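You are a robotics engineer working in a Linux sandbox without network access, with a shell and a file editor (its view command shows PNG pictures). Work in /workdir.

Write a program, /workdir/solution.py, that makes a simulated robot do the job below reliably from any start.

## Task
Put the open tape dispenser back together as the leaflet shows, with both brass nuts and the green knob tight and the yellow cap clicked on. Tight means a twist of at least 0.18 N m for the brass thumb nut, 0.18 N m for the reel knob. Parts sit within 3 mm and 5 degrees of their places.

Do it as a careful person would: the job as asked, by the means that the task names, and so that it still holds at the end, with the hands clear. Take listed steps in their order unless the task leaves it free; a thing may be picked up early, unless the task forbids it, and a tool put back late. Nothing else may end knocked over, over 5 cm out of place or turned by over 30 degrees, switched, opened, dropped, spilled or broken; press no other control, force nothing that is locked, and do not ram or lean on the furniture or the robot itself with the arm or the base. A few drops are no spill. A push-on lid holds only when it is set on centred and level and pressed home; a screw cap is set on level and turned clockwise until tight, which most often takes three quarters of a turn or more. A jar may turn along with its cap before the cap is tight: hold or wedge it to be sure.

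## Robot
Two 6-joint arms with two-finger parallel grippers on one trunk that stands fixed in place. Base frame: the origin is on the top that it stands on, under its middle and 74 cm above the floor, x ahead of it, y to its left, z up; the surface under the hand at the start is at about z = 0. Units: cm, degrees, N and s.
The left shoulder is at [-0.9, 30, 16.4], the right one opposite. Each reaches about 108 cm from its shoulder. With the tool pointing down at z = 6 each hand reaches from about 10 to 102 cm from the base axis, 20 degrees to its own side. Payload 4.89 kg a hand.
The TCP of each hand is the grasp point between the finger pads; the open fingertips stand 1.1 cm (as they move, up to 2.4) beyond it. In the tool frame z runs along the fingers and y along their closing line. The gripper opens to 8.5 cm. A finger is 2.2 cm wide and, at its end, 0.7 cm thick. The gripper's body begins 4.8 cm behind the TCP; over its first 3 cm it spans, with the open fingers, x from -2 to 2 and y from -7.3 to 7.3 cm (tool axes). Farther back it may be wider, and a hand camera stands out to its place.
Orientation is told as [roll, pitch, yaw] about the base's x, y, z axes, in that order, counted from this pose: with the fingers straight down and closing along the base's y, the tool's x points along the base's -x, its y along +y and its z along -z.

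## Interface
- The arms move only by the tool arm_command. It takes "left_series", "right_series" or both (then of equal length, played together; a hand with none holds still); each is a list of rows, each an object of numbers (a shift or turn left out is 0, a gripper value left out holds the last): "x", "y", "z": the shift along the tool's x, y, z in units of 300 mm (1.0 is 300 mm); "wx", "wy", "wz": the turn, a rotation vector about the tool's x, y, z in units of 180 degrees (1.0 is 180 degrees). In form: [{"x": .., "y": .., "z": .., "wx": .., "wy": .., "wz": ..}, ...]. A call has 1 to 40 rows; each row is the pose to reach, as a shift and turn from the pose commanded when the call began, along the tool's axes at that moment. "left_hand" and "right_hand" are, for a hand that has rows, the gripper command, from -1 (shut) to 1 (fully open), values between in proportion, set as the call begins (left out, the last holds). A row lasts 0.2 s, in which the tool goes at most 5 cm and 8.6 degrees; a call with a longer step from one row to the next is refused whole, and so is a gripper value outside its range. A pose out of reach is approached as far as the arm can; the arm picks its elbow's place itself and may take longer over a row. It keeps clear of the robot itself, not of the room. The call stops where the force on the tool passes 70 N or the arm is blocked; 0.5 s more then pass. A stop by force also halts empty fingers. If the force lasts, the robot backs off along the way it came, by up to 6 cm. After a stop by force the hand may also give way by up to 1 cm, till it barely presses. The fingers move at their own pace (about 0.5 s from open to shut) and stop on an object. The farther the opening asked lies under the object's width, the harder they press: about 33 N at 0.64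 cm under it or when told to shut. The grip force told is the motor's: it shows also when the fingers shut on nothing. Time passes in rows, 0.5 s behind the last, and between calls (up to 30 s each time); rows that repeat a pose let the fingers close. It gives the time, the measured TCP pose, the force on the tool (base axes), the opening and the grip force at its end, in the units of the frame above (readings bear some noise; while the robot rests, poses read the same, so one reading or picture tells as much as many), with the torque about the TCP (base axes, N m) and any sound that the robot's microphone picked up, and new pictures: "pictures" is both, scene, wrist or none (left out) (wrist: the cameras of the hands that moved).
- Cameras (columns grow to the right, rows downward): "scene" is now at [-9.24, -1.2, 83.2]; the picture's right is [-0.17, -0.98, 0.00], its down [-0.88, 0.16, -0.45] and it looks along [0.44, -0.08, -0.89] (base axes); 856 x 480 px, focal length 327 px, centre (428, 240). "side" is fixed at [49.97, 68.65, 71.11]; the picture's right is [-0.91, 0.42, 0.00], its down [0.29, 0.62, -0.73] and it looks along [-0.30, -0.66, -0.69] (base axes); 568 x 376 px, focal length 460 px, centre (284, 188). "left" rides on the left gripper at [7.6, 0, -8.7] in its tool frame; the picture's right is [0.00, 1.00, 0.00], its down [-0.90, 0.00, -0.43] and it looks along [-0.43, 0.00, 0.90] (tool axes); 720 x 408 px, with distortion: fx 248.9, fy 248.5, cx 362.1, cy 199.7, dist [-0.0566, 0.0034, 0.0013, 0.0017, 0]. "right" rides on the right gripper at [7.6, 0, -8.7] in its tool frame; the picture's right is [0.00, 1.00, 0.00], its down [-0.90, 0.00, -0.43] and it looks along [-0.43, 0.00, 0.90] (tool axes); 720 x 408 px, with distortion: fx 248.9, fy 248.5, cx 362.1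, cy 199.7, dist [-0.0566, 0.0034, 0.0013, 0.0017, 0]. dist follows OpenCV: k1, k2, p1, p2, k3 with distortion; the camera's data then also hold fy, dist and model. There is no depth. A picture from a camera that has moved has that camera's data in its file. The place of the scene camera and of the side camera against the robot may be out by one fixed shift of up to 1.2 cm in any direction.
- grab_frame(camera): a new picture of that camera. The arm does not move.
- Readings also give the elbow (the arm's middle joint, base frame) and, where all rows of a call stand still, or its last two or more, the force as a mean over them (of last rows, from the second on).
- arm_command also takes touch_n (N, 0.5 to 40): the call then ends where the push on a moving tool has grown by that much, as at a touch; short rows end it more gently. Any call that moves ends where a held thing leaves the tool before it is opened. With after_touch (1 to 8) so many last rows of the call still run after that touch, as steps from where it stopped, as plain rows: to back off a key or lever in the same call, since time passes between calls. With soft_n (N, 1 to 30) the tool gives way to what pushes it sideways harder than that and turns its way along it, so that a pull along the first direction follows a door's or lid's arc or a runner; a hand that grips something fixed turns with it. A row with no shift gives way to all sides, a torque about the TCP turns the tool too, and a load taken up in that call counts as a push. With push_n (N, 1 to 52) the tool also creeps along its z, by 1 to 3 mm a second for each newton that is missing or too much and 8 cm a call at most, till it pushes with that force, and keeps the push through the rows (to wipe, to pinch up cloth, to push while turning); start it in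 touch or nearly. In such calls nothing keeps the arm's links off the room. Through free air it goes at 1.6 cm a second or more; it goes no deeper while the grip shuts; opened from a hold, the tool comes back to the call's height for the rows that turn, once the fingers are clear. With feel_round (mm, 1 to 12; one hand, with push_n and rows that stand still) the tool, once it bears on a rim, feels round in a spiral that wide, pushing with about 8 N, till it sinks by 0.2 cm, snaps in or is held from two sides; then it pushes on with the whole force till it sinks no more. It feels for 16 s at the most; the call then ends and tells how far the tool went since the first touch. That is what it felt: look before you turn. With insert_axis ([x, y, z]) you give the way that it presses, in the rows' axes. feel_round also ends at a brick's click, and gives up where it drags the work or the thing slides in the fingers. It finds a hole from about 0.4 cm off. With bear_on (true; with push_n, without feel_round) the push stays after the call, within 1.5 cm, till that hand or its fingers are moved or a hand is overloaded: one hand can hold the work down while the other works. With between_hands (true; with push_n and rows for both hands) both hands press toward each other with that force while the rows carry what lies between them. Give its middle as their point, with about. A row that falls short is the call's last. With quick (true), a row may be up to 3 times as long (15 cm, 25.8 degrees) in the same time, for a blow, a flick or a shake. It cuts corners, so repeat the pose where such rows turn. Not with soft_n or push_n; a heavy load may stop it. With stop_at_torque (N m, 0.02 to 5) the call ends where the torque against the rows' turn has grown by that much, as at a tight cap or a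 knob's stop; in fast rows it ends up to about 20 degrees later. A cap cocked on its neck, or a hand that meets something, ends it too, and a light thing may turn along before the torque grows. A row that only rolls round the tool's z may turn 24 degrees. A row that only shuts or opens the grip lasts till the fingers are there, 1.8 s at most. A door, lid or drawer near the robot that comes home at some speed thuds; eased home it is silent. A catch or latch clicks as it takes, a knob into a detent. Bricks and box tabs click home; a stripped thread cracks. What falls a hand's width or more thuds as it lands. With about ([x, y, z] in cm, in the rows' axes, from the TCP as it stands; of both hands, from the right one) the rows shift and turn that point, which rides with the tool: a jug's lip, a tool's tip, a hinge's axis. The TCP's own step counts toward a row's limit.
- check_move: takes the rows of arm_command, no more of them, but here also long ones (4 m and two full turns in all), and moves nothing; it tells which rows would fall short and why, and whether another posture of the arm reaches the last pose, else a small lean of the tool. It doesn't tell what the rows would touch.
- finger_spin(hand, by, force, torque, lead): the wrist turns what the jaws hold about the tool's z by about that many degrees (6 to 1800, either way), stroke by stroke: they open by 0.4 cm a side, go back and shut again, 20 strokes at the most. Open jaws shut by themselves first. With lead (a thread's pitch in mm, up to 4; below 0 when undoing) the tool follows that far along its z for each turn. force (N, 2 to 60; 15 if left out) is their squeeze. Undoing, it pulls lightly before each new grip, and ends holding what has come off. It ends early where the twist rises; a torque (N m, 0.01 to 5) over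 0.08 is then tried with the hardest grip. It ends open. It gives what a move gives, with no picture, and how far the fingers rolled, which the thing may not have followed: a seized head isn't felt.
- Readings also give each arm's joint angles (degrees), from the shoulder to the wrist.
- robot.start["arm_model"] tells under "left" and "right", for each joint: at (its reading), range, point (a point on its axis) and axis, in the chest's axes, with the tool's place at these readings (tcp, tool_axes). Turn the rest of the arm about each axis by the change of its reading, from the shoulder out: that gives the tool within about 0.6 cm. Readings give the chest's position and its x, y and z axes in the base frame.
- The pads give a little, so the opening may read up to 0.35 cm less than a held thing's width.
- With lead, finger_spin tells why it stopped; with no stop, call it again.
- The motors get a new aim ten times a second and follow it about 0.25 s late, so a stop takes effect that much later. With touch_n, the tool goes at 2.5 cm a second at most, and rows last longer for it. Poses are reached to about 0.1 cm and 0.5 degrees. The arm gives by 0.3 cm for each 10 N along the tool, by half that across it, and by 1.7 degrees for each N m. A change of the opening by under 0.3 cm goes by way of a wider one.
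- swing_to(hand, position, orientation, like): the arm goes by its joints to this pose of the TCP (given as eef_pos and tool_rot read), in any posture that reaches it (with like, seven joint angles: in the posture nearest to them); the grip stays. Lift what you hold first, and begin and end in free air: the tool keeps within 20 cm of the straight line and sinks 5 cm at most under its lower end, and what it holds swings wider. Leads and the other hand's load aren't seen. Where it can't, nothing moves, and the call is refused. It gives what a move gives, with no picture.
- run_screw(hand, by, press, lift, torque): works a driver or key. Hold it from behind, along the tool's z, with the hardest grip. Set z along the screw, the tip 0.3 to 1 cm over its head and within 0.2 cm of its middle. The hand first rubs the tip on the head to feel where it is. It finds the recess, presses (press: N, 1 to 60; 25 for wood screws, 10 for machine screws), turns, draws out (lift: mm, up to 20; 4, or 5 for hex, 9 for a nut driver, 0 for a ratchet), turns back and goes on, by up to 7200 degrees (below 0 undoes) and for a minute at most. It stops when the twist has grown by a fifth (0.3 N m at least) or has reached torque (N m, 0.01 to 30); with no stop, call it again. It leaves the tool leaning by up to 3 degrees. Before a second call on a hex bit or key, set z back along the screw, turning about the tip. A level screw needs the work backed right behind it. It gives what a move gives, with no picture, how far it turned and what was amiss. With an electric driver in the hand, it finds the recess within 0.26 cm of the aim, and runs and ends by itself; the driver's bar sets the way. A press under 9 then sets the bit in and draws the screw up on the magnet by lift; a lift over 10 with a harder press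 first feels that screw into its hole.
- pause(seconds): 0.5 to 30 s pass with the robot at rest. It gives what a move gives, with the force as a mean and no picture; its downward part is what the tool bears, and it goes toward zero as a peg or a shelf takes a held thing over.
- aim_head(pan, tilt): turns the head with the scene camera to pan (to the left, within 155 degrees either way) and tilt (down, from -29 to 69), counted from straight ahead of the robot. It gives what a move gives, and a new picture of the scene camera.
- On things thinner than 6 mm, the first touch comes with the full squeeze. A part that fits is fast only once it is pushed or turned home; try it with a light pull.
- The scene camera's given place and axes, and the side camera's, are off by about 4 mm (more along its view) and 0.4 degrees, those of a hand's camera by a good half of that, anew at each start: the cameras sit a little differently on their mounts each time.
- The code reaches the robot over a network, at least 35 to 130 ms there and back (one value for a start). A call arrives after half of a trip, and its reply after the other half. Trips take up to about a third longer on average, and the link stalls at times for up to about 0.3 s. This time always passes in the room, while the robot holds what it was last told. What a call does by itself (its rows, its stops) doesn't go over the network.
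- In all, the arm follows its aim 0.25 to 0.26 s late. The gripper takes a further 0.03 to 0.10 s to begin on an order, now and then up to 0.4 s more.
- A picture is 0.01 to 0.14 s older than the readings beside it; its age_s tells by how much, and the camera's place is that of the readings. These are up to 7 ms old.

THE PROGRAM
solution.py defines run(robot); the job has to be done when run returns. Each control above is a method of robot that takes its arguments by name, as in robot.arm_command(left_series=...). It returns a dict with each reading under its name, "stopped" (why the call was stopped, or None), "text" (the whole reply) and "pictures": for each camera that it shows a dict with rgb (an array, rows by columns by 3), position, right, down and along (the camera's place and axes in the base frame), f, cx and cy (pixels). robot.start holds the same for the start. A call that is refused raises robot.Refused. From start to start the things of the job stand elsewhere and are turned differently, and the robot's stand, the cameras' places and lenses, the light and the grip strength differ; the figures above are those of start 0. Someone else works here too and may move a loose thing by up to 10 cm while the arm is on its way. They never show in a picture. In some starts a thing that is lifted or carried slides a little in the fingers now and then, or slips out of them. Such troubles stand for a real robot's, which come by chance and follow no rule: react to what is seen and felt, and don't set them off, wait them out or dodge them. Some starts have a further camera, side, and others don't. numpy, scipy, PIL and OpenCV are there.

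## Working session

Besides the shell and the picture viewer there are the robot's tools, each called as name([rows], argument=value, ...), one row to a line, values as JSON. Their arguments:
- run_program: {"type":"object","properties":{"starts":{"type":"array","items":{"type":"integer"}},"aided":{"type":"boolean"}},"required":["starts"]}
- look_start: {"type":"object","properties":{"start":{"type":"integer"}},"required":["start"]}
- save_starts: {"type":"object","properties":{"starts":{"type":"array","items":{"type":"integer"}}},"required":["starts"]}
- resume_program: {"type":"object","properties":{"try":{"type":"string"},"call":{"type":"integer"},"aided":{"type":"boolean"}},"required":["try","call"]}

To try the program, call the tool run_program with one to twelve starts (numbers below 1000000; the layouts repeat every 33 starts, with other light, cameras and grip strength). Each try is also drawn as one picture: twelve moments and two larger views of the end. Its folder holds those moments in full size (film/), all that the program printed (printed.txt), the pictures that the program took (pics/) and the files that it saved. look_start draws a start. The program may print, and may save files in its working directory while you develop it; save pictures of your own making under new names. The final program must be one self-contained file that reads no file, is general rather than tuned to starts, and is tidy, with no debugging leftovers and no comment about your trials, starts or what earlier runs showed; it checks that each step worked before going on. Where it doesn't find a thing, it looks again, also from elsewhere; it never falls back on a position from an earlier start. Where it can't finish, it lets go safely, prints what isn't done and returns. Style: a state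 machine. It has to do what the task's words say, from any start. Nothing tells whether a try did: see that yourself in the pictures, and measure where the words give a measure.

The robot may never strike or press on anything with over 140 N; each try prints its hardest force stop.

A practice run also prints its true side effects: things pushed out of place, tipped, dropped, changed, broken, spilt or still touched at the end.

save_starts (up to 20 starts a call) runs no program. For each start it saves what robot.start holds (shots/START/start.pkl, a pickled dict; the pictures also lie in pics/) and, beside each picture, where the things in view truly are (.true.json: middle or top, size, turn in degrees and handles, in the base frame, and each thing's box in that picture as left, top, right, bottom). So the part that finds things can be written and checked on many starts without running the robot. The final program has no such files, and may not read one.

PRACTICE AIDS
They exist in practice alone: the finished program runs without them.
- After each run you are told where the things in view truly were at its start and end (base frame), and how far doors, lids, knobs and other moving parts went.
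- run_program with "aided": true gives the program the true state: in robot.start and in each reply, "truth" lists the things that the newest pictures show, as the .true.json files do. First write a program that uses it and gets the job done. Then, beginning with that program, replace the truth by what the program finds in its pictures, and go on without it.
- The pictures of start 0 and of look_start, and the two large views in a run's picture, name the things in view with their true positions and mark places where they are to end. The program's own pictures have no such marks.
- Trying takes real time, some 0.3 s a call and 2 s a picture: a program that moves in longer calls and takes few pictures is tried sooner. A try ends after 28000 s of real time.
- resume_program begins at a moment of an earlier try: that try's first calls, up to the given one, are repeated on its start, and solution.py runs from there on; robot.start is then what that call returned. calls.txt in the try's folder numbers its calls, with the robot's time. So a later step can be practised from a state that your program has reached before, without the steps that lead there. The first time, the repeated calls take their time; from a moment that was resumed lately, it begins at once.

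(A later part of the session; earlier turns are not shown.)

View /workdir/pics/a.png

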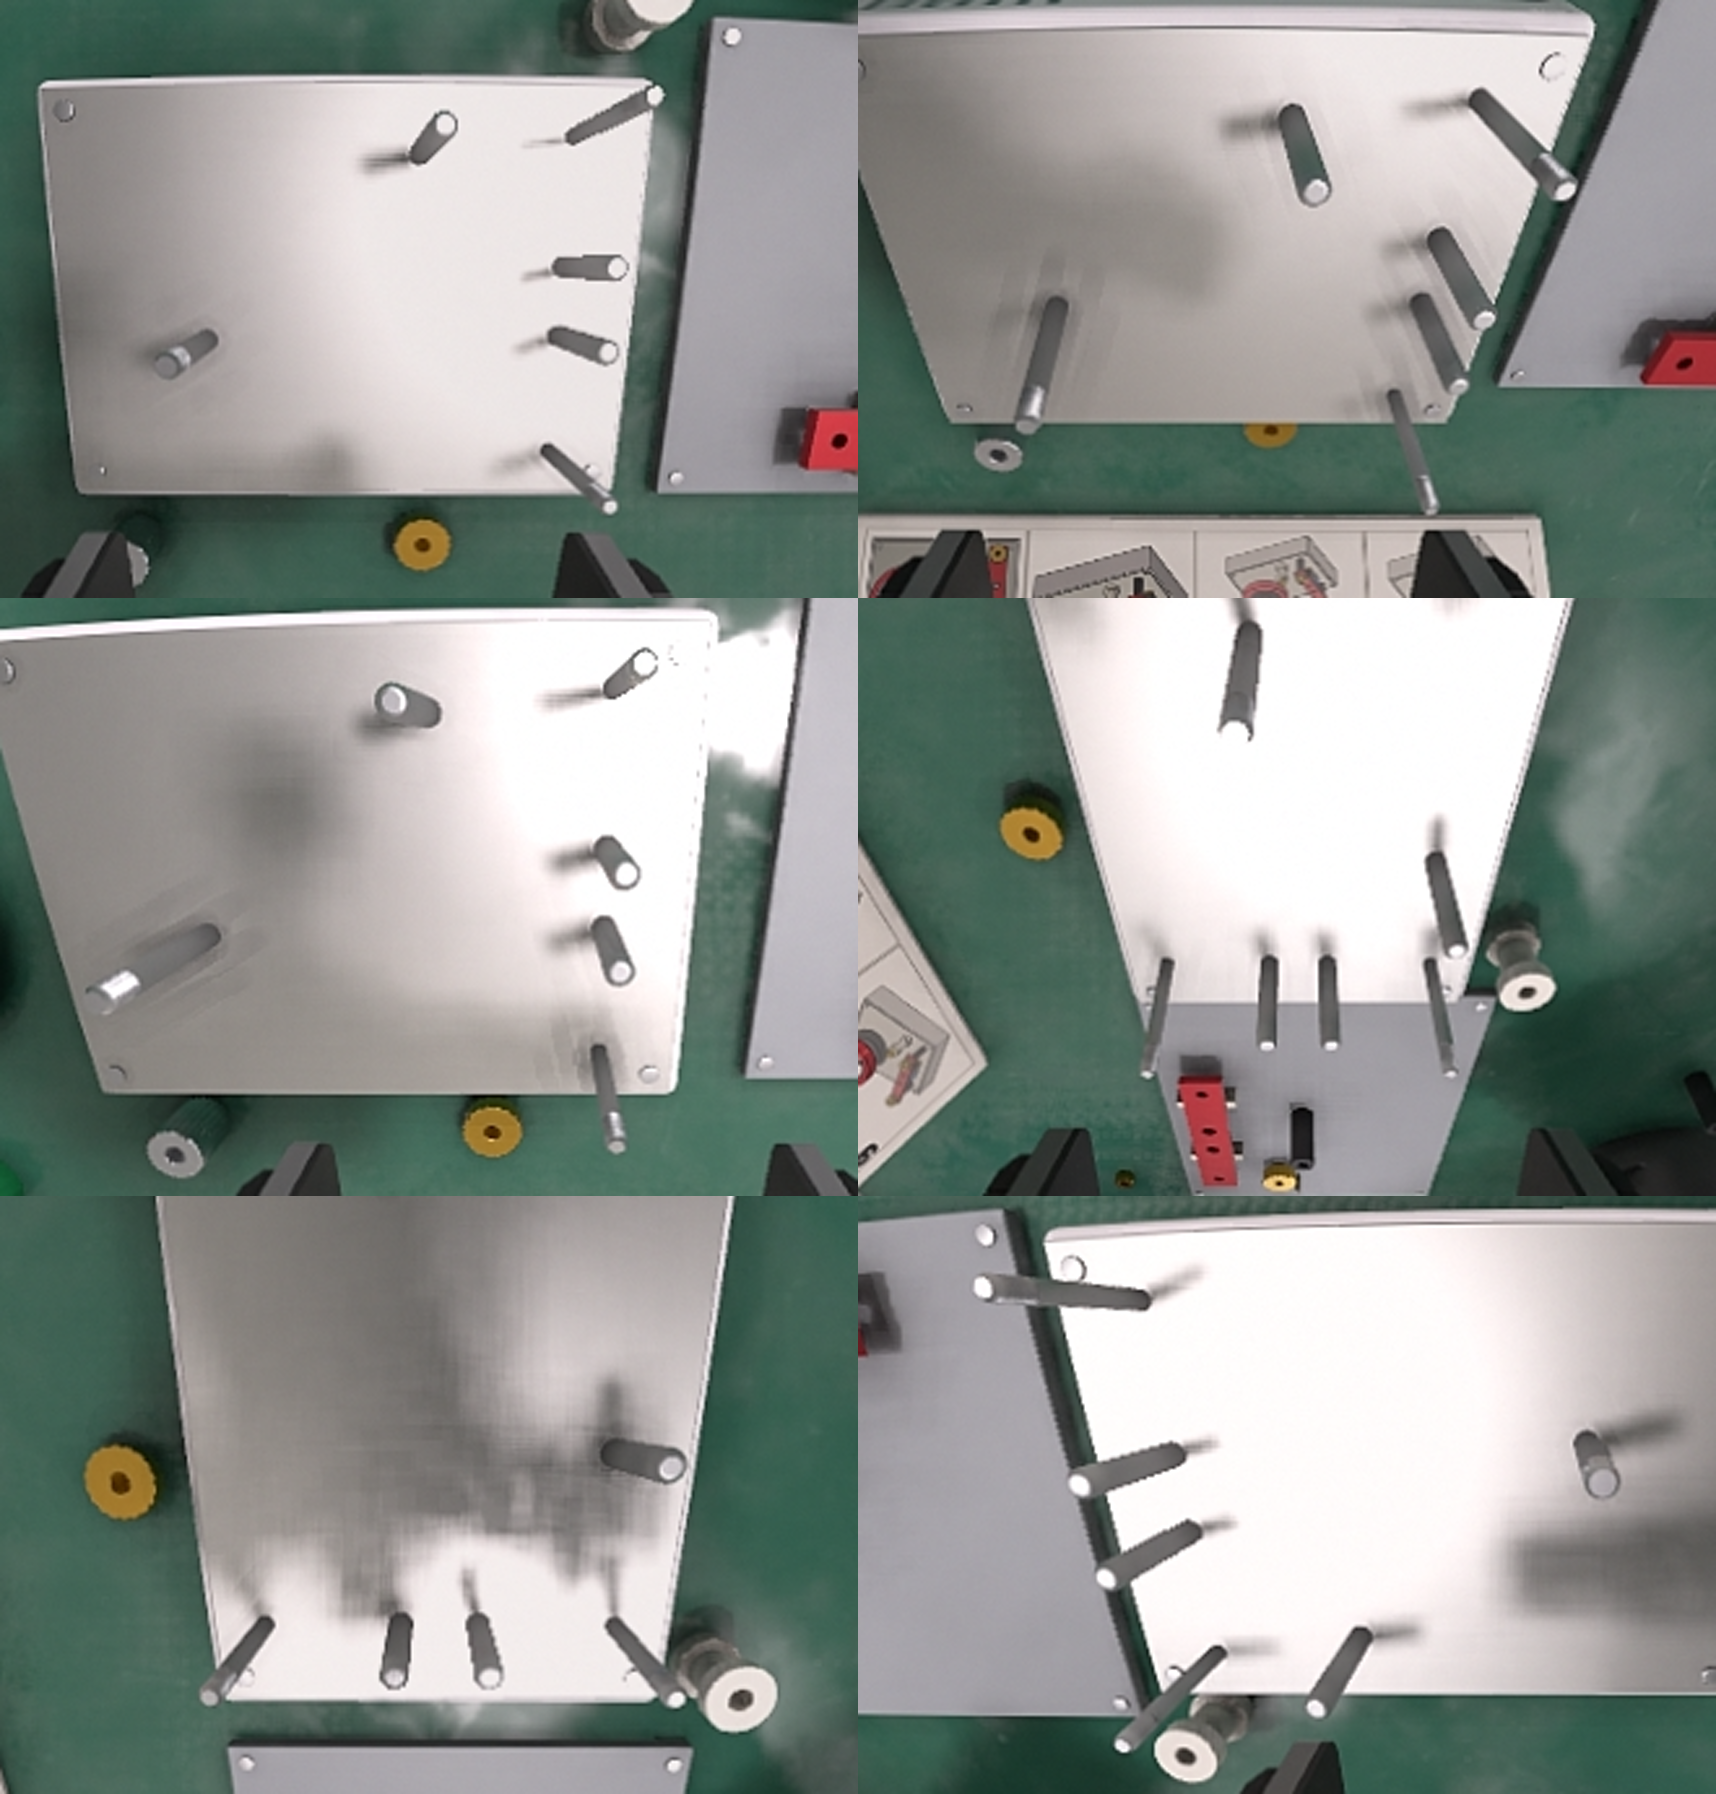

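View /workdir/pics/b.png

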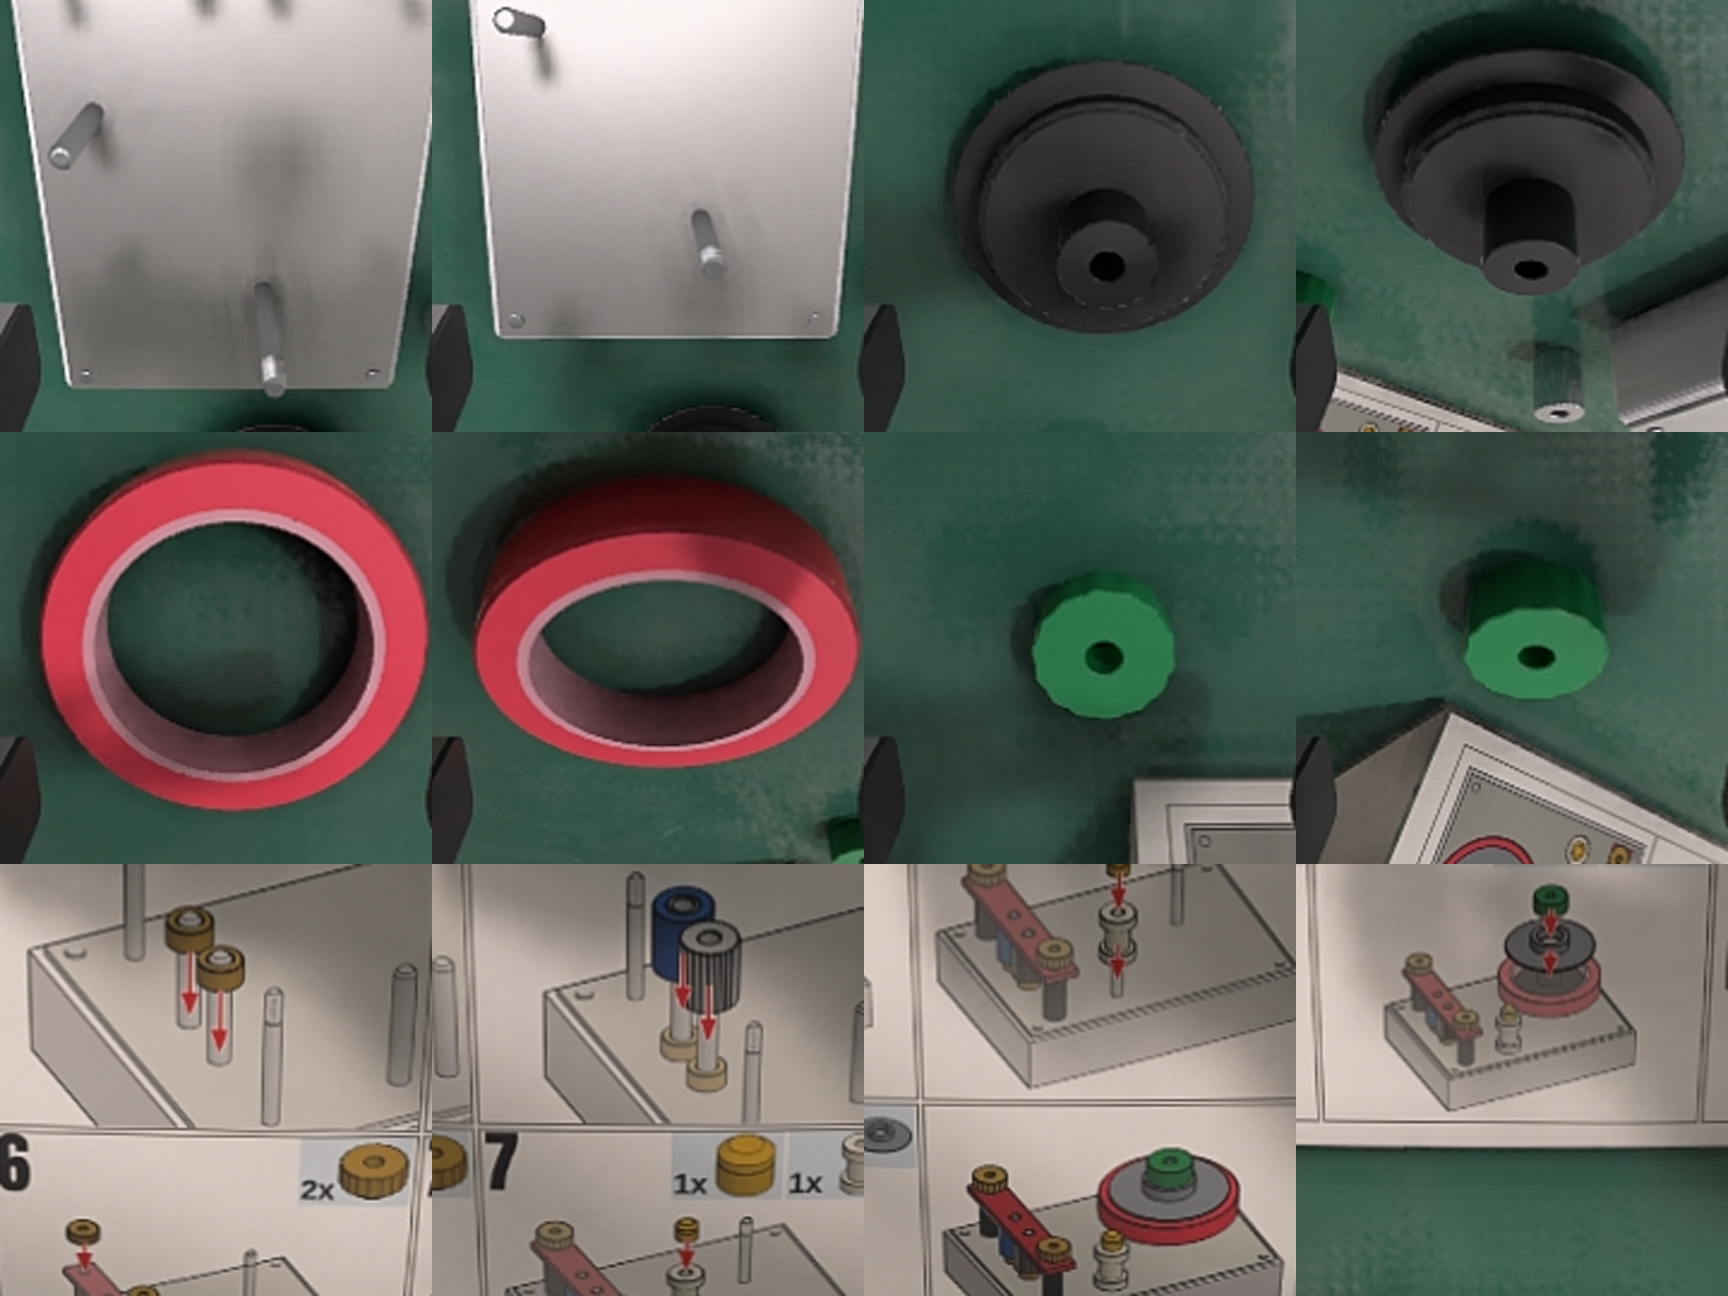

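```bash
cd /workdir && ls -la . src dev && cat dev/build.sh && cat src/a_head.py src/b_body.py
```

```text
.:
total 60
drwxr-xr-x  9 agent agent  4096 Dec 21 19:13 .
drwxr-xr-x 22 root  root   4096 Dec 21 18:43 ..
drwxr-xr-x  2 agent agent  4096 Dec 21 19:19 __pycache__
drwxr-xr-x  2 agent agent  4096 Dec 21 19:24 dev
drwxr-xr-x  2 agent agent  4096 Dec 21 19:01 pics
drwxr-xr-x 12 agent agent  4096 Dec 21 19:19 runs
drwxr-xr-x 35 agent agent  4096 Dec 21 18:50 shots
-rw-r--r--  1 agent agent 19011 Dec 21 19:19 solution.py
drwxr-xr-x  2 agent agent  4096 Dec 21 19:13 src
drwxr-xr-x  3 agent agent  4096 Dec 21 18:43 start0
-rw-r--r--  1 agent agent   237 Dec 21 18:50 truthlib.py

dev:
total 68
drwxr-xr-x 2 agent agent 4096 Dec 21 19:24 .
drwxr-xr-x 9 agent agent 4096 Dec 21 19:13 ..
-rw-r--r-- 1 agent agent 2732 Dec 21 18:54 base.py
-rwxr-xr-x 1 agent agent  151 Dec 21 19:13 build.sh
-rw-r--r-- 1 agent agent 2551 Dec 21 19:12 cover.py
-rw-r--r-- 1 agent agent 1357 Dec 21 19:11 k1.py
-rw-r--r-- 1 agent agent  628 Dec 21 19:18 k2.py
-rw-r--r-- 1 agent agent  710 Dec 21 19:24 k3.py
-rw-r--r-- 1 agent agent 1135 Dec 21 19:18 lib.py
-rw-r--r-- 1 agent agent  419 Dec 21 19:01 mont.py
-rw-r--r-- 1 agent agent 1615 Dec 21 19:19 rec.py
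-rw-r--r-- 1 agent agent  463 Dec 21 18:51 t1.py
-rw-r--r-- 1 agent agent 1579 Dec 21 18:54 t2.py
-rw-r--r-- 1 agent agent 1034 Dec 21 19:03 t3.py
-rw-r--r-- 1 agent agent  946 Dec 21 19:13 t4.py
-rw-r--r-- 1 agent agent 1415 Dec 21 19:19 t5.py
-rw-r--r-- 1 agent agent  751 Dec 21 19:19 util.py

src:
total 36
drwxr-xr-x 2 agent agent 4096 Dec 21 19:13 .
drwxr-xr-x 9 agent agent 4096 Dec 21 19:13 ..
-rw-r--r-- 1 agent agent  779 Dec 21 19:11 a_head.py
-rw-r--r-- 1 agent agent 5756 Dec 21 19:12 b_body.py
-rw-r--r-- 1 agent agent 4348 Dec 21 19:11 c_view.py
-rw-r--r-- 1 agent agent 4347 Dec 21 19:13 m_rig.py
#!/bin/bash
# usage: build.sh [extra files]
cd /workdir; cat src/[a-z]_*.py "$@" > solution.py; python3 -m py_compile solution.py && wc -l solution.py
"""Reassembles the open tape dispenser with two arms and their hand cameras.

Lengths are in cm, forces in N, and angles in radians unless a name says degrees.
"""
from dataclasses import dataclass, field

import cv2
import numpy as np
from scipy import ndimage, optimize
from scipy.spatial.transform import Rotation

UP = np.array([0.0, 0.0, 1.0])
DEG = np.pi / 180


def unit(v):
    return v / np.maximum(np.linalg.norm(v, axis=-1, keepdims=True), 1e-9)


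def turn(rotvec):
    return Rotation.from_rotvec(rotvec).as_matrix()


def angle_between(a, b):
    return Rotation.from_matrix(a.T @ b).magnitude()


def wrap(angle):
    return (angle + np.pi) % (2 * np.pi) - np.pi


def heading(angle):
    return np.stack([np.cos(angle), np.sin(angle), np.zeros_like(angle)], -1)


# ---------------------------------------------------------------- the robot's shape

HANDS = ("left", "right")
MIRROR = {"left": np.array([1.0, 1, 1]), "right": np.array([1.0, -1, 1])}
POINTING_DOWN = np.diag([-1.0, 1, -1])
SHOULDER = np.array([6.0, 42.0, 16.4])
UPPER_ARM, FOREARM, WRIST_OFFSET, WRIST_LINK, WRIST_TO_TCP = 42.5, 39.2, 13.35, 10.0, 24.2
FULL_OPENING = 8.5
CAMERA_PLACE = np.array([7.6, 0.0, -8.7])


def tool_axes(yaw, tilt=0.0):
    """Tool axes; a positive tilt leans the fingers away from the camera's side."""
    return turn(yaw * UP) @ turn([0, -tilt, 0]) @ POINTING_DOWN


def fingertip(opening):
    """How far the fingertips stand beyond the TCP."""
    return np.sqrt(5.75 ** 2 - (opening / 2 - 0.57) ** 2) - 3.3


def stance_of(hand, tcp, axes):
    """Arm coordinates of a pose: azimuth, reach and height of the wrist, and three wrist angles."""
    x, z = axes[:, 0] * MIRROR[hand], axes[:, 2] * MIRROR[hand]
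    wrist = tcp * MIRROR[hand] - WRIST_TO_TCP * z - SHOULDER
    reach = np.sqrt(max(wrist[0] ** 2 + wrist[1] ** 2 - WRIST_OFFSET ** 2, 1.0))
    azimuth = np.arctan2(wrist[1], wrist[0]) + np.arctan2(WRIST_OFFSET, reach)
    ahead, aside = heading(azimuth), heading(azimuth + np.pi / 2)
    pitch = np.pi / 2 - np.arctan2(z @ ahead, -z[2])
    link = np.sin(pitch) * ahead + np.cos(pitch) * UP
    roll = np.arctan2(np.cross(z, link) @ x, -link @ x)
    return np.array([azimuth, reach, wrist[2], pitch, np.arcsin(np.clip(z @ aside, -1, 1)), roll])


def pose_of(hand, stance):
    azimuth, reach, height, pitch, lean, roll = stance
    ahead, aside = heading(azimuth), heading(azimuth + np.pi / 2)
    link = np.sin(pitch) * ahead + np.cos(pitch) * UP
    z = np.cos(lean) * (np.cos(pitch) * ahead - np.sin(pitch) * UP) + np.sin(lean) * aside
    x = np.sin(roll) * np.cross(z, link) - np.cos(roll) * link
    tcp = SHOULDER + reach * ahead - WRIST_OFFSET * aside + height * UP + WRIST_TO_TCP * z
    x, z = x * MIRROR[hand], z * MIRROR[hand]
    return tcp * MIRROR[hand], np.stack([x, np.cross(z, x), z], 1)


def arm_bend(stance):
    """Shoulder and elbow angles of a stance."""
    _, reach, height, pitch = stance[:4]
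    out, up = reach - WRIST_LINK * np.sin(pitch), height - WRIST_LINK * np.cos(pitch)
    cosine = (out ** 2 + up ** 2 - UPPER_ARM ** 2 - FOREARM ** 2) / (2 * UPPER_ARM * FOREARM)
    elbow = np.arccos(np.clip(cosine, -1, 1))
    return np.arctan2(out, up) - np.arctan2(FOREARM * np.sin(elbow), UPPER_ARM + FOREARM * np.cos(elbow)), elbow


def in_range(stance):
    shoulder, elbow = arm_bend(stance)
    return (22 * DEG < elbow < 155 * DEG and shoulder > -85 * DEG and abs(stance[0]) < 165 * DEG
            and abs(stance[4]) < 62 * DEG and abs(stance[5]) < 168 * DEG)


def rod(a, b, radius, count):
    """A row of balls (x, y, z, radius) from a to b."""
    return np.column_stack([np.linspace(a, b, count), np.full(count, radius)])


HAND_BALLS = np.array([[0, 0, 0.8, 1.7], [0, 1.8, -2, 2.2], [0, -1.8, -2, 2.2], [0, 3.8, -5.5, 2.8],
                       [0, -3.8, -5.5, 2.8], [0, 0, -9, 4.6], [0, 0, -14, 4.2], [0, 0, -19, 4.0],
                       [8.0, 0, -9.8, 3.0], [-4.2, 0, -8.8, 2.4]])
HEAD_POLE = np.vstack([[[0, 0, 1.5, 5.6], [0, 0, 4, 5.2]], rod([-6, 0, 9], [5, 0, 9], 3.0, 4),
                       rod([0, 0, 10], [-15, 0, 85], 3.0, 20)])


def arm_balls(hand, stance):
    """Balls that cover an arm, in three groups: foot and upper arm, forearm, wrist and hand."""
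    azimuth, reach, height, pitch = stance[:4]
    ahead, aside = heading(azimuth), heading(azimuth + np.pi / 2)
    shoulder = arm_bend(stance)[0]
    elbow = SHOULDER + UPPER_ARM * (np.sin(shoulder) * ahead + np.cos(shoulder) * UP)
    wrist = SHOULDER + reach * ahead + height * UP
    knuckle = wrist - WRIST_LINK * (np.sin(pitch) * ahead + np.cos(pitch) * UP)
    upper = np.vstack([[[*SHOULDER[:2], 0, 7.8]], rod(SHOULDER - 11 * UP, SHOULDER + 2 * UP, 6.4, 4),
                       rod(SHOULDER - 5 * aside, SHOULDER - 15.5 * aside, 6.6, 4),
                       rod(SHOULDER - 13.8 * aside, elbow - 13.8 * aside, 5.4, 10),
                       rod(elbow - 15.5 * aside, elbow - 2 * aside, 6.6, 4)])
    fore = np.vstack([rod(elbow - 0.7 * aside, knuckle - 0.7 * aside, 4.4, 10),
                      rod(knuckle + 2 * aside, knuckle - 9 * aside, 4.4, 4)])
    lower = rod(knuckle - WRIST_OFFSET * aside, wrist - WRIST_OFFSET * aside, 4.6, 3)
    for group in (upper, fore, lower):
        group[:, :3] *= MIRROR[hand]
    tcp, axes = pose_of(hand, stance)
    gripper = np.column_stack([tcp + HAND_BALLS[:, :3] @ axes.T, HAND_BALLS[:, 3]])
    return upper, fore, np.vstack([lower, gripper])


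def gap(a, b):
    """The least distance between two sets of balls."""
    return (np.linalg.norm(a[:, None, :3] - b[None, :, :3], axis=2) - a[:, None, 3] - b[None, :, 3]).min()


def gripper_boxes(opening):
    """Boxes (low corner, high corner) in tool axes that cover the fingers, then the rest of the hand."""
    inner, tip = opening / 2, fingertip(opening)
    finger = [([-1.1, inner, tip - 3.8], [1.1, inner + 0.75, tip]),
              ([-1.1, inner, tip - 3.8], [1.1, inner + 1.1, tip - 1.7]),
              ([-1.3, inner, tip - 4.5], [1.3, inner + 1.9, tip - 3.3]),
              ([-1.3, inner, tip - 6.0], [1.3, inner + 3.1, tip - 4.0]),
              ([-2.0, inner, tip - 6.0], [2.0, inner + 1.4, tip - 3.9]),
              ([-2.0, min(inner, 2.0), -9.3], [2.0, max(6.3, inner + 3.1), tip - 6.0])]
    boxes = finger + [([lo[0], -hi[1], lo[2]], [hi[0], -lo[1], hi[2]]) for lo, hi in finger]
    boxes += [([-3.8, -3.8, -20], [3.8, 3.8, -6.3]), ([-5.8, -2.2, -11], [-3.8, 2.2, -6.8]),
              ([3.8, -2.2, -12.5], [10.2, 2.2, -7.6])]
    return np.array(boxes, float)
```

```bash
cd /workdir && cat src/c_view.py src/m_rig.py dev/rec.py dev/util.py dev/lib.py dev/t5.py truthlib.py
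```

```text
# ---------------------------------------------------------------- pictures

class View:
    """One picture of a hand camera. `mount` is that camera's shared correction: shift and turn."""

    def __init__(self, hand, picture, mount, opening, robot_balls):
        self.hand, self.mount, self.rgb = hand, mount, picture["rgb"]
        self.given_place = np.array(picture["position"], float)
        axes = np.stack([picture["right"], picture["down"], picture["along"]], 1)
        self.given_axes = Rotation.from_matrix(axes).as_matrix()
        self.focal = np.array([picture["f"], picture.get("fy", picture["f"])])
        self.centre = np.array([picture["cx"], picture["cy"]])
        self.dist = np.array(picture.get("dist", np.zeros(5)))
        self.size = np.array(self.rgb.shape[1::-1])
        self.colour = cv2.GaussianBlur(self.rgb.astype(np.float32), (0, 0), 0.6)
        self.clear = self._unblocked(opening, robot_balls)

    def frame(self, mount=None):
        mount = self.mount if mount is None else mount
        return self.given_place + self.given_axes @ mount[:3], self.given_axes @ turn(mount[3:])

    @property
    def place(self):
        return self.frame()[0]

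    def _pixels(self, local):
        depth = np.maximum(local[..., 2], 0.5)
        x, y = local[..., 0] / depth, local[..., 1] / depth
        k1, k2, p1, p2, k3 = self.dist
        r2 = np.minimum(x * x + y * y, 6.0)
        radial = 1 + r2 * (k1 + r2 * (k2 + r2 * k3))
        bent = np.stack([x * radial + 2 * p1 * x * y + p2 * (r2 + 2 * x * x),
                         y * radial + 2 * p2 * x * y + p1 * (r2 + 2 * y * y)], -1)
        return np.where(local[..., 2:] > 0.5, bent * self.focal + self.centre, -1000.0)

    def project(self, points, mount=None):
        place, axes = self.frame(mount)
        return self._pixels((points - place) @ axes)

    def rays(self, pixels):
        matrix = np.array([[self.focal[0], 0, self.centre[0]], [0, self.focal[1], self.centre[1]], [0, 0, 1]])
        flat = cv2.undistortPointsIter(np.array(pixels, float).reshape(-1, 1, 2), matrix, self.dist, None, None,
                                       (cv2.TERM_CRITERIA_COUNT, 20, 0))[:, 0]
        return unit(np.column_stack([flat, np.ones(len(flat))])) @ self.frame()[1].T

    def on_plane(self, pixels, height):
        rays, place = self.rays(pixels), self.place
        return place + rays * ((height - place[2]) / np.minimum(rays[:, 2], -1e-3))[:, None]

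    def _unblocked(self, opening, robot_balls):
        """Mask of the pixels that neither the gripper nor an arm covers."""
        blocked = np.zeros(self.rgb.shape[:2], np.uint8)
        to_camera = np.array([[0, 1, 0], [-0.903, 0, -0.43], [-0.43, 0, 0.903]])
        corners = np.indices((2, 2, 2)).reshape(3, -1).T
        for low, high in gripper_boxes(opening)[:-2]:
            low[2] = max(low[2], -9.0)
            local = (low + corners * (high - low) - CAMERA_PLACE) @ to_camera.T
            cv2.fillConvexPoly(blocked, cv2.convexHull(self._pixels(local).astype(np.int32)), 1)
        blocked = cv2.dilate(blocked, np.ones((13, 13), np.uint8))
        coarse = np.stack(np.meshgrid(np.arange(2, self.size[0], 4), np.arange(2, self.size[1], 4)), -1)
        offsets = robot_balls[:, :3] - self.given_place
        along = self.rays(coarse) @ offsets.T
        hit = ((along > 0) & ((offsets ** 2).sum(1) - along ** 2 < (robot_balls[:, 3] + 0.3) ** 2)).any(1)
        blocked |= cv2.resize(hit.reshape(coarse.shape[:2]).astype(np.uint8), tuple(self.size))
        blocked[:3] = blocked[-3:] = blocked[:, :3] = blocked[:, -3:] = 1
        return blocked == 0

    def sees(self, pixels):
        column, row = np.moveaxis(np.clip(np.rint(pixels), 0, self.size - 1).astype(int), -1, 0)
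        return self.clear[row, column]

    def sample(self, pixels, image=None):
        """Interpolated values of an image (the colours, if none is given) at these pixels."""
        image = self.colour if image is None else image
        flat = pixels.astype(np.float32).reshape(-1, 2)
        padded = np.vstack([flat, np.zeros((-len(flat) % 256, 2), np.float32)]).reshape(-1, 256, 2)
        values = cv2.remap(image, padded, None, cv2.INTER_LINEAR, borderMode=cv2.BORDER_REPLICATE)
        return values.reshape(-1, *image.shape[2:])[:len(flat)].reshape(*pixels.shape[:-1], *image.shape[2:])


# ---------------------------------------------------------------- driving the arms

ROW_SHIFT, ROW_TURN, ROWS_PER_CALL = 4.7, 8.2 * DEG, 40


class Arm:
    """What is known of one arm: its measured pose, the pose last commanded, and its camera's correction."""

    def __init__(self, hand, reply):
        self.hand, self.mount = hand, np.zeros(6)
        self.read(reply)
        self.resync()

    def read(self, reply):
        self.tcp = np.array(reply[self.hand + "_eef_pos"], float)
        self.axes = Rotation.from_euler("xyz", reply[self.hand + "_tool_rot"], degrees=True).as_matrix() @ POINTING_DOWN
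        self.force = np.array(reply[self.hand + "_force"], float)
        self.torque = np.array(reply[self.hand + "_ft_torque"], float)
        self.opening = reply[self.hand + "_gripper_width"]
        self.grip_force = reply[self.hand + "_grip_force"]

    def resync(self):
        self.aim = (self.tcp.copy(), self.axes.copy())

    @property
    def stance(self):
        return stance_of(self.hand, *self.aim)

    def rows(self, poses):
        tcp, axes = self.aim
        return [dict(zip(("x", "y", "z", "wx", "wy", "wz"),
                         map(float, [*(p - tcp) @ axes / 30, *Rotation.from_matrix(axes.T @ r).as_rotvec() / np.pi])))
                for p, r in poses]


def straight(start, end, shift=ROW_SHIFT):
    """Rows along a straight line from one pose to another."""
    rotvec = Rotation.from_matrix(end[1] @ start[1].T).as_rotvec()
    count = int(np.ceil(max(np.linalg.norm(end[0] - start[0]) / shift, np.linalg.norm(rotvec) / ROW_TURN, 1e-6)))
    return [(start[0] + (end[0] - start[0]) * k, turn(rotvec * k) @ start[1]) for k in np.arange(1, count + 1) / count]


def sweep(start, end, hand, pace=1.0):
    """Stances, a row apart, that swing the arm round its own foot from one stance to another."""
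    shares = np.linspace(0, 1, 13)
    poses = [pose_of(hand, start + (end - start) * k) for k in shares]
    effort = np.cumsum([0] + [max(np.linalg.norm(b[0] - a[0]) / ROW_SHIFT, angle_between(a[1], b[1]) / ROW_TURN, 1e-6)
                              for a, b in zip(poses, poses[1:])]) / pace
    marks = np.linspace(0, effort[-1], int(np.ceil(effort[-1])) + 1)[1:]
    return [start + (end - start) * k for k in np.interp(marks, effort, shares)]


class Rig:
    """The robot's controls, with the bookkeeping of poses."""

    def __init__(self, robot):
        self.robot = robot
        self.arms = {hand: Arm(hand, robot.start) for hand in HANDS}

    def call(self, control, **arguments):
        reply = getattr(self.robot, control)(**arguments)
        for arm in self.arms.values():
            arm.read(reply)
        return reply

    def follow(self, paths, openings=None, **options):
        """Plays rows of poses for one hand or both; the reply's "complete" tells whether all were reached."""
        length = max(map(len, paths.values()))
        paths = {hand: path + path[-1:] * (length - len(path)) for hand, path in paths.items()}
        grips = {hand + "_hand": float(np.clip(2 * opening / FULL_OPENING - 1, -1, 1))
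                 for hand, opening in (openings or {}).items() if opening is not None}
        for first in range(0, length, ROWS_PER_CALL):
            chunk = {hand: path[first:first + ROWS_PER_CALL] for hand, path in paths.items()}
            series = {hand + "_series": self.arms[hand].rows(path) for hand, path in chunk.items()}
            reply = self.call("arm_command", **series, **grips, **options)
            reply["complete"] = not reply["stopped"] and "out of reach" not in reply["text"]
            for hand, path in chunk.items():
                arm = self.arms[hand]
                arm.aim = path[-1]
                if not reply["complete"] or "push_n" in options or np.linalg.norm(arm.tcp - arm.aim[0]) > 0.6:
                    arm.resync()
            if not reply["complete"]:
                break
        return reply

    def balls(self, hand):
        return arm_balls(hand, self.arms[hand].stance)

    def look(self, hand):
        picture = self.robot.grab_frame(camera=hand)["pictures"][hand]
        other = HANDS[1 - HANDS.index(hand)]
        in_the_way = np.vstack([HEAD_POLE, *self.balls(hand)[:2], *self.balls(other)])
        return View(hand, picture, self.arms[hand].mount, self.arms[hand].opening, in_the_way)


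# ---- development recorder
import pickle, time, json
np.set_printoptions(suppress=True,precision=3,linewidth=200)
_log=open('log.txt','w',buffering=1); _print=print
def print(*a,**k):
    _print(*a,**k,file=_log)
_look=Rig.look; _n=[0]; T0=time.time()
def look(self,hand):
    box={}
    g=self.robot.grab_frame
    class P:
        def grab_frame(s,camera):
            box['r']=g(camera=camera); return box['r']
    rob=self.robot; self.robot=P()
    v=_look(self,hand); self.robot=rob
    r=box['r']; p=dict(r['pictures'][hand]); p['rgb']=cv2.imencode('.png',p['rgb'])[1]
    pickle.dump(dict(hand=hand,pic=p,truth=r.get('truth'),mount=self.arms[hand].mount.copy(),arms={h:(a.tcp,a.axes,a.opening,a.aim) for h,a in self.arms.items()},t=getattr(self,'t',0)),open('v%03d.pkl'%_n[0],'wb'))
    print('view',_n[0],hand); v.n=_n[0]; _n[0]+=1
    return v
Rig.look=look
_call=Rig.call; _c=[0]
def call(self,control,**a):
    t=time.time(); r=_call(self,control,**a); self.t=r['time']
    hs=[h for h in HANDS if h+'_series' in a] or [a.get('hand','left')]
    opt={k:(round(v,2) if isinstance(v,float) else v) for k,v in a.items() if not k.endswith('_series')}
    extra=[l for l in r['text'].split('\n') if not l.startswith(('time','left_','right_','chest','head','truth')) and 'allow a turn' not in l]
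    for h in hs:
        A=self.arms[h]
        print('  %.1f [%.0f %.1f] %s %s n=%d %s -> %s %s F%s T%s w%.2f g%.0f %s'%(r['time'],time.time()-T0,time.time()-t,control[:6],h[0],len(a.get(h+'_series',[])),opt,A.tcp,r[h+'_tool_rot'],A.force,A.torque,A.opening,A.grip_force,extra or ''))
    return r
Rig.call=call
def goto(rig,h,p,R,opening=None,hold=2,**kw):
    A=rig.arms[h]; P=[pose_of(h,k) for k in sweep(A.stance,stance_of(h,np.array(p,float),R),h)]
    return rig.follow({h:P+P[-1:]*hold},{h:opening},**kw)
def line(rig,h,p,R=None,opening=None,hold=0,shift=ROW_SHIFT,**kw):
    A=rig.arms[h]; P=straight(A.aim,(np.array(p,float),A.aim[1] if R is None else R),shift)
    return rig.follow({h:P+P[-1:]*hold},{h:opening},**kw)
def peek(rig,h,target,dist,yaw,tilt=0,up=12,opening=None):
    R=tool_axes(yaw*DEG,tilt*DEG); a=(25.5-up)*DEG
    p=np.array(target,float)-R@np.array([-np.sin(a),0,np.cos(a)])*dist-R@CAMERA_PLACE
    q=stance_of(h,p,R); print('peek',target,p,in_range(q))
    if not in_range(q): return
    goto(rig,h,p,R,opening); return rig.look(h)
import glob,os
def load(g,upto='z'):
    for f in sorted(glob.glob('/workdir/src/[a-z]_*.py')):
        if os.path.basename(f)[0]<=upto: exec(compile(open(f).read(),f,'exec'),g)
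import pickle, cv2, numpy as np
np.set_printoptions(suppress=True,precision=3,linewidth=200)
def getview(g,f,mounts=None):
    d=pickle.load(open(f,'rb')); p=dict(d['pic']); p['rgb']=cv2.imdecode(p['rgb'],1)
    hand=d['hand']; B=[g['HEAD_POLE']]
    for h,(tcp,axes,w,aim) in d['arms'].items():
        b=g['arm_balls'](h,g['stance_of'](h,tcp,axes)); B+=list(b if h!=hand else b[:2])
    v=g['View'](hand,p,d['mount'].copy() if mounts is None else mounts[hand],d['arms'][hand][2],np.vstack(B))
    v.truth=d['truth']; v.arm=d['arms'][hand]; v.rec=d
    return v
def sheet(ims,cols,path):
    from PIL import Image
    h=max(i.shape[0] for i in ims); w=max(i.shape[1] for i in ims)
    W=np.zeros((h*((len(ims)+cols-1)//cols),w*cols,3),np.uint8)
    for k,i in enumerate(ims):
        if i.ndim==2: i=np.dstack([i]*3)
        W[k//cols*h:k//cols*h+i.shape[0],k%cols*w:k%cols*w+i.shape[1]]=np.clip(i,0,255)
    Image.fromarray(W).save('/workdir/pics/'+path)
def run(robot):
    rig=Rig(robot)
    T={}
    for t in robot.start['truth']: T.setdefault(t['name'].split()[-1],[]).append(np.array(t['centre']))
    goto(rig,'left',[45,60,30],tool_axes(0))
    h='right'; c=np.array([34.8,5,6.])
    goto(rig,h,[35,-5,25],tool_axes(0))
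    for yaw,tilt,d,off in [(0,-10,22,(0,0,0)),(0,20,20,(0,0,1)),(0,0,17,(0,6,2)),(45,0,18,(0,6,2)),(90,-10,22,(0,0,0)),(90,25,21,(0,2,2)),(90,0,17,(0,6,2)),(135,0,18,(0,4,2)),(180,-10,22,(0,0,0)),(180,0,17,(0,-4,2)),(90,0,16,(0,-4,3)),(0,0,16,(0,-4,3)),(-90,0,18,(0,4,2)),(-90,-10,22,(0,0,0))]:
        peek(rig,h,c+off,d,yaw,tilt)
    for n in ['hub','roll','knob','flange']:
        p=T[n][0]
        for yaw,tilt in [(0,0),(45,25)] if n!='flange' else [(120,0),(120,25)]:
            goto(rig,h,rig.arms[h].aim[0]*[1,1,0]+[0,0,20],rig.arms[h].aim[1],hold=0)
            goto(rig,h,p*[1,1,0]+[0,0,20],tool_axes(yaw*DEG,tilt*DEG),hold=0)
            peek(rig,h,p,16.5 if n in('hub','roll') else 14.5,yaw,tilt,up=0)
    goto(rig,h,rig.arms[h].aim[0]*[1,1,0]+[0,0,25],rig.arms[h].aim[1],hold=0)
    goto(rig,h,[45,-50,30],tool_axes(0))
    h='left'
    goto(rig,h,[45,10,25],tool_axes(0))
    R=tool_axes(0,28*DEG); n=np.array([-0.81,0,0.59]); up=np.array([0.59,0,0.81]); c=np.array([64.2,5,13.3])
    for u,v in [(5,8),(-4,8),(-4,-1),(5,-9)]:
        cam=c+up*(v+1)+np.array([0,u,0])+n*15
        goto(rig,h,cam-R@CAMERA_PLACE,R); rig.look(h)
import json,glob
def things(s):
    T={}
    for f in glob.glob(f'/workdir/shots/{s}/pics/*.true.json'):
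        for t in json.load(open(f))['things']:
            T[(t['name'],tuple(t['centre']))]=t
    return [T[k] for k in sorted(T)]
```

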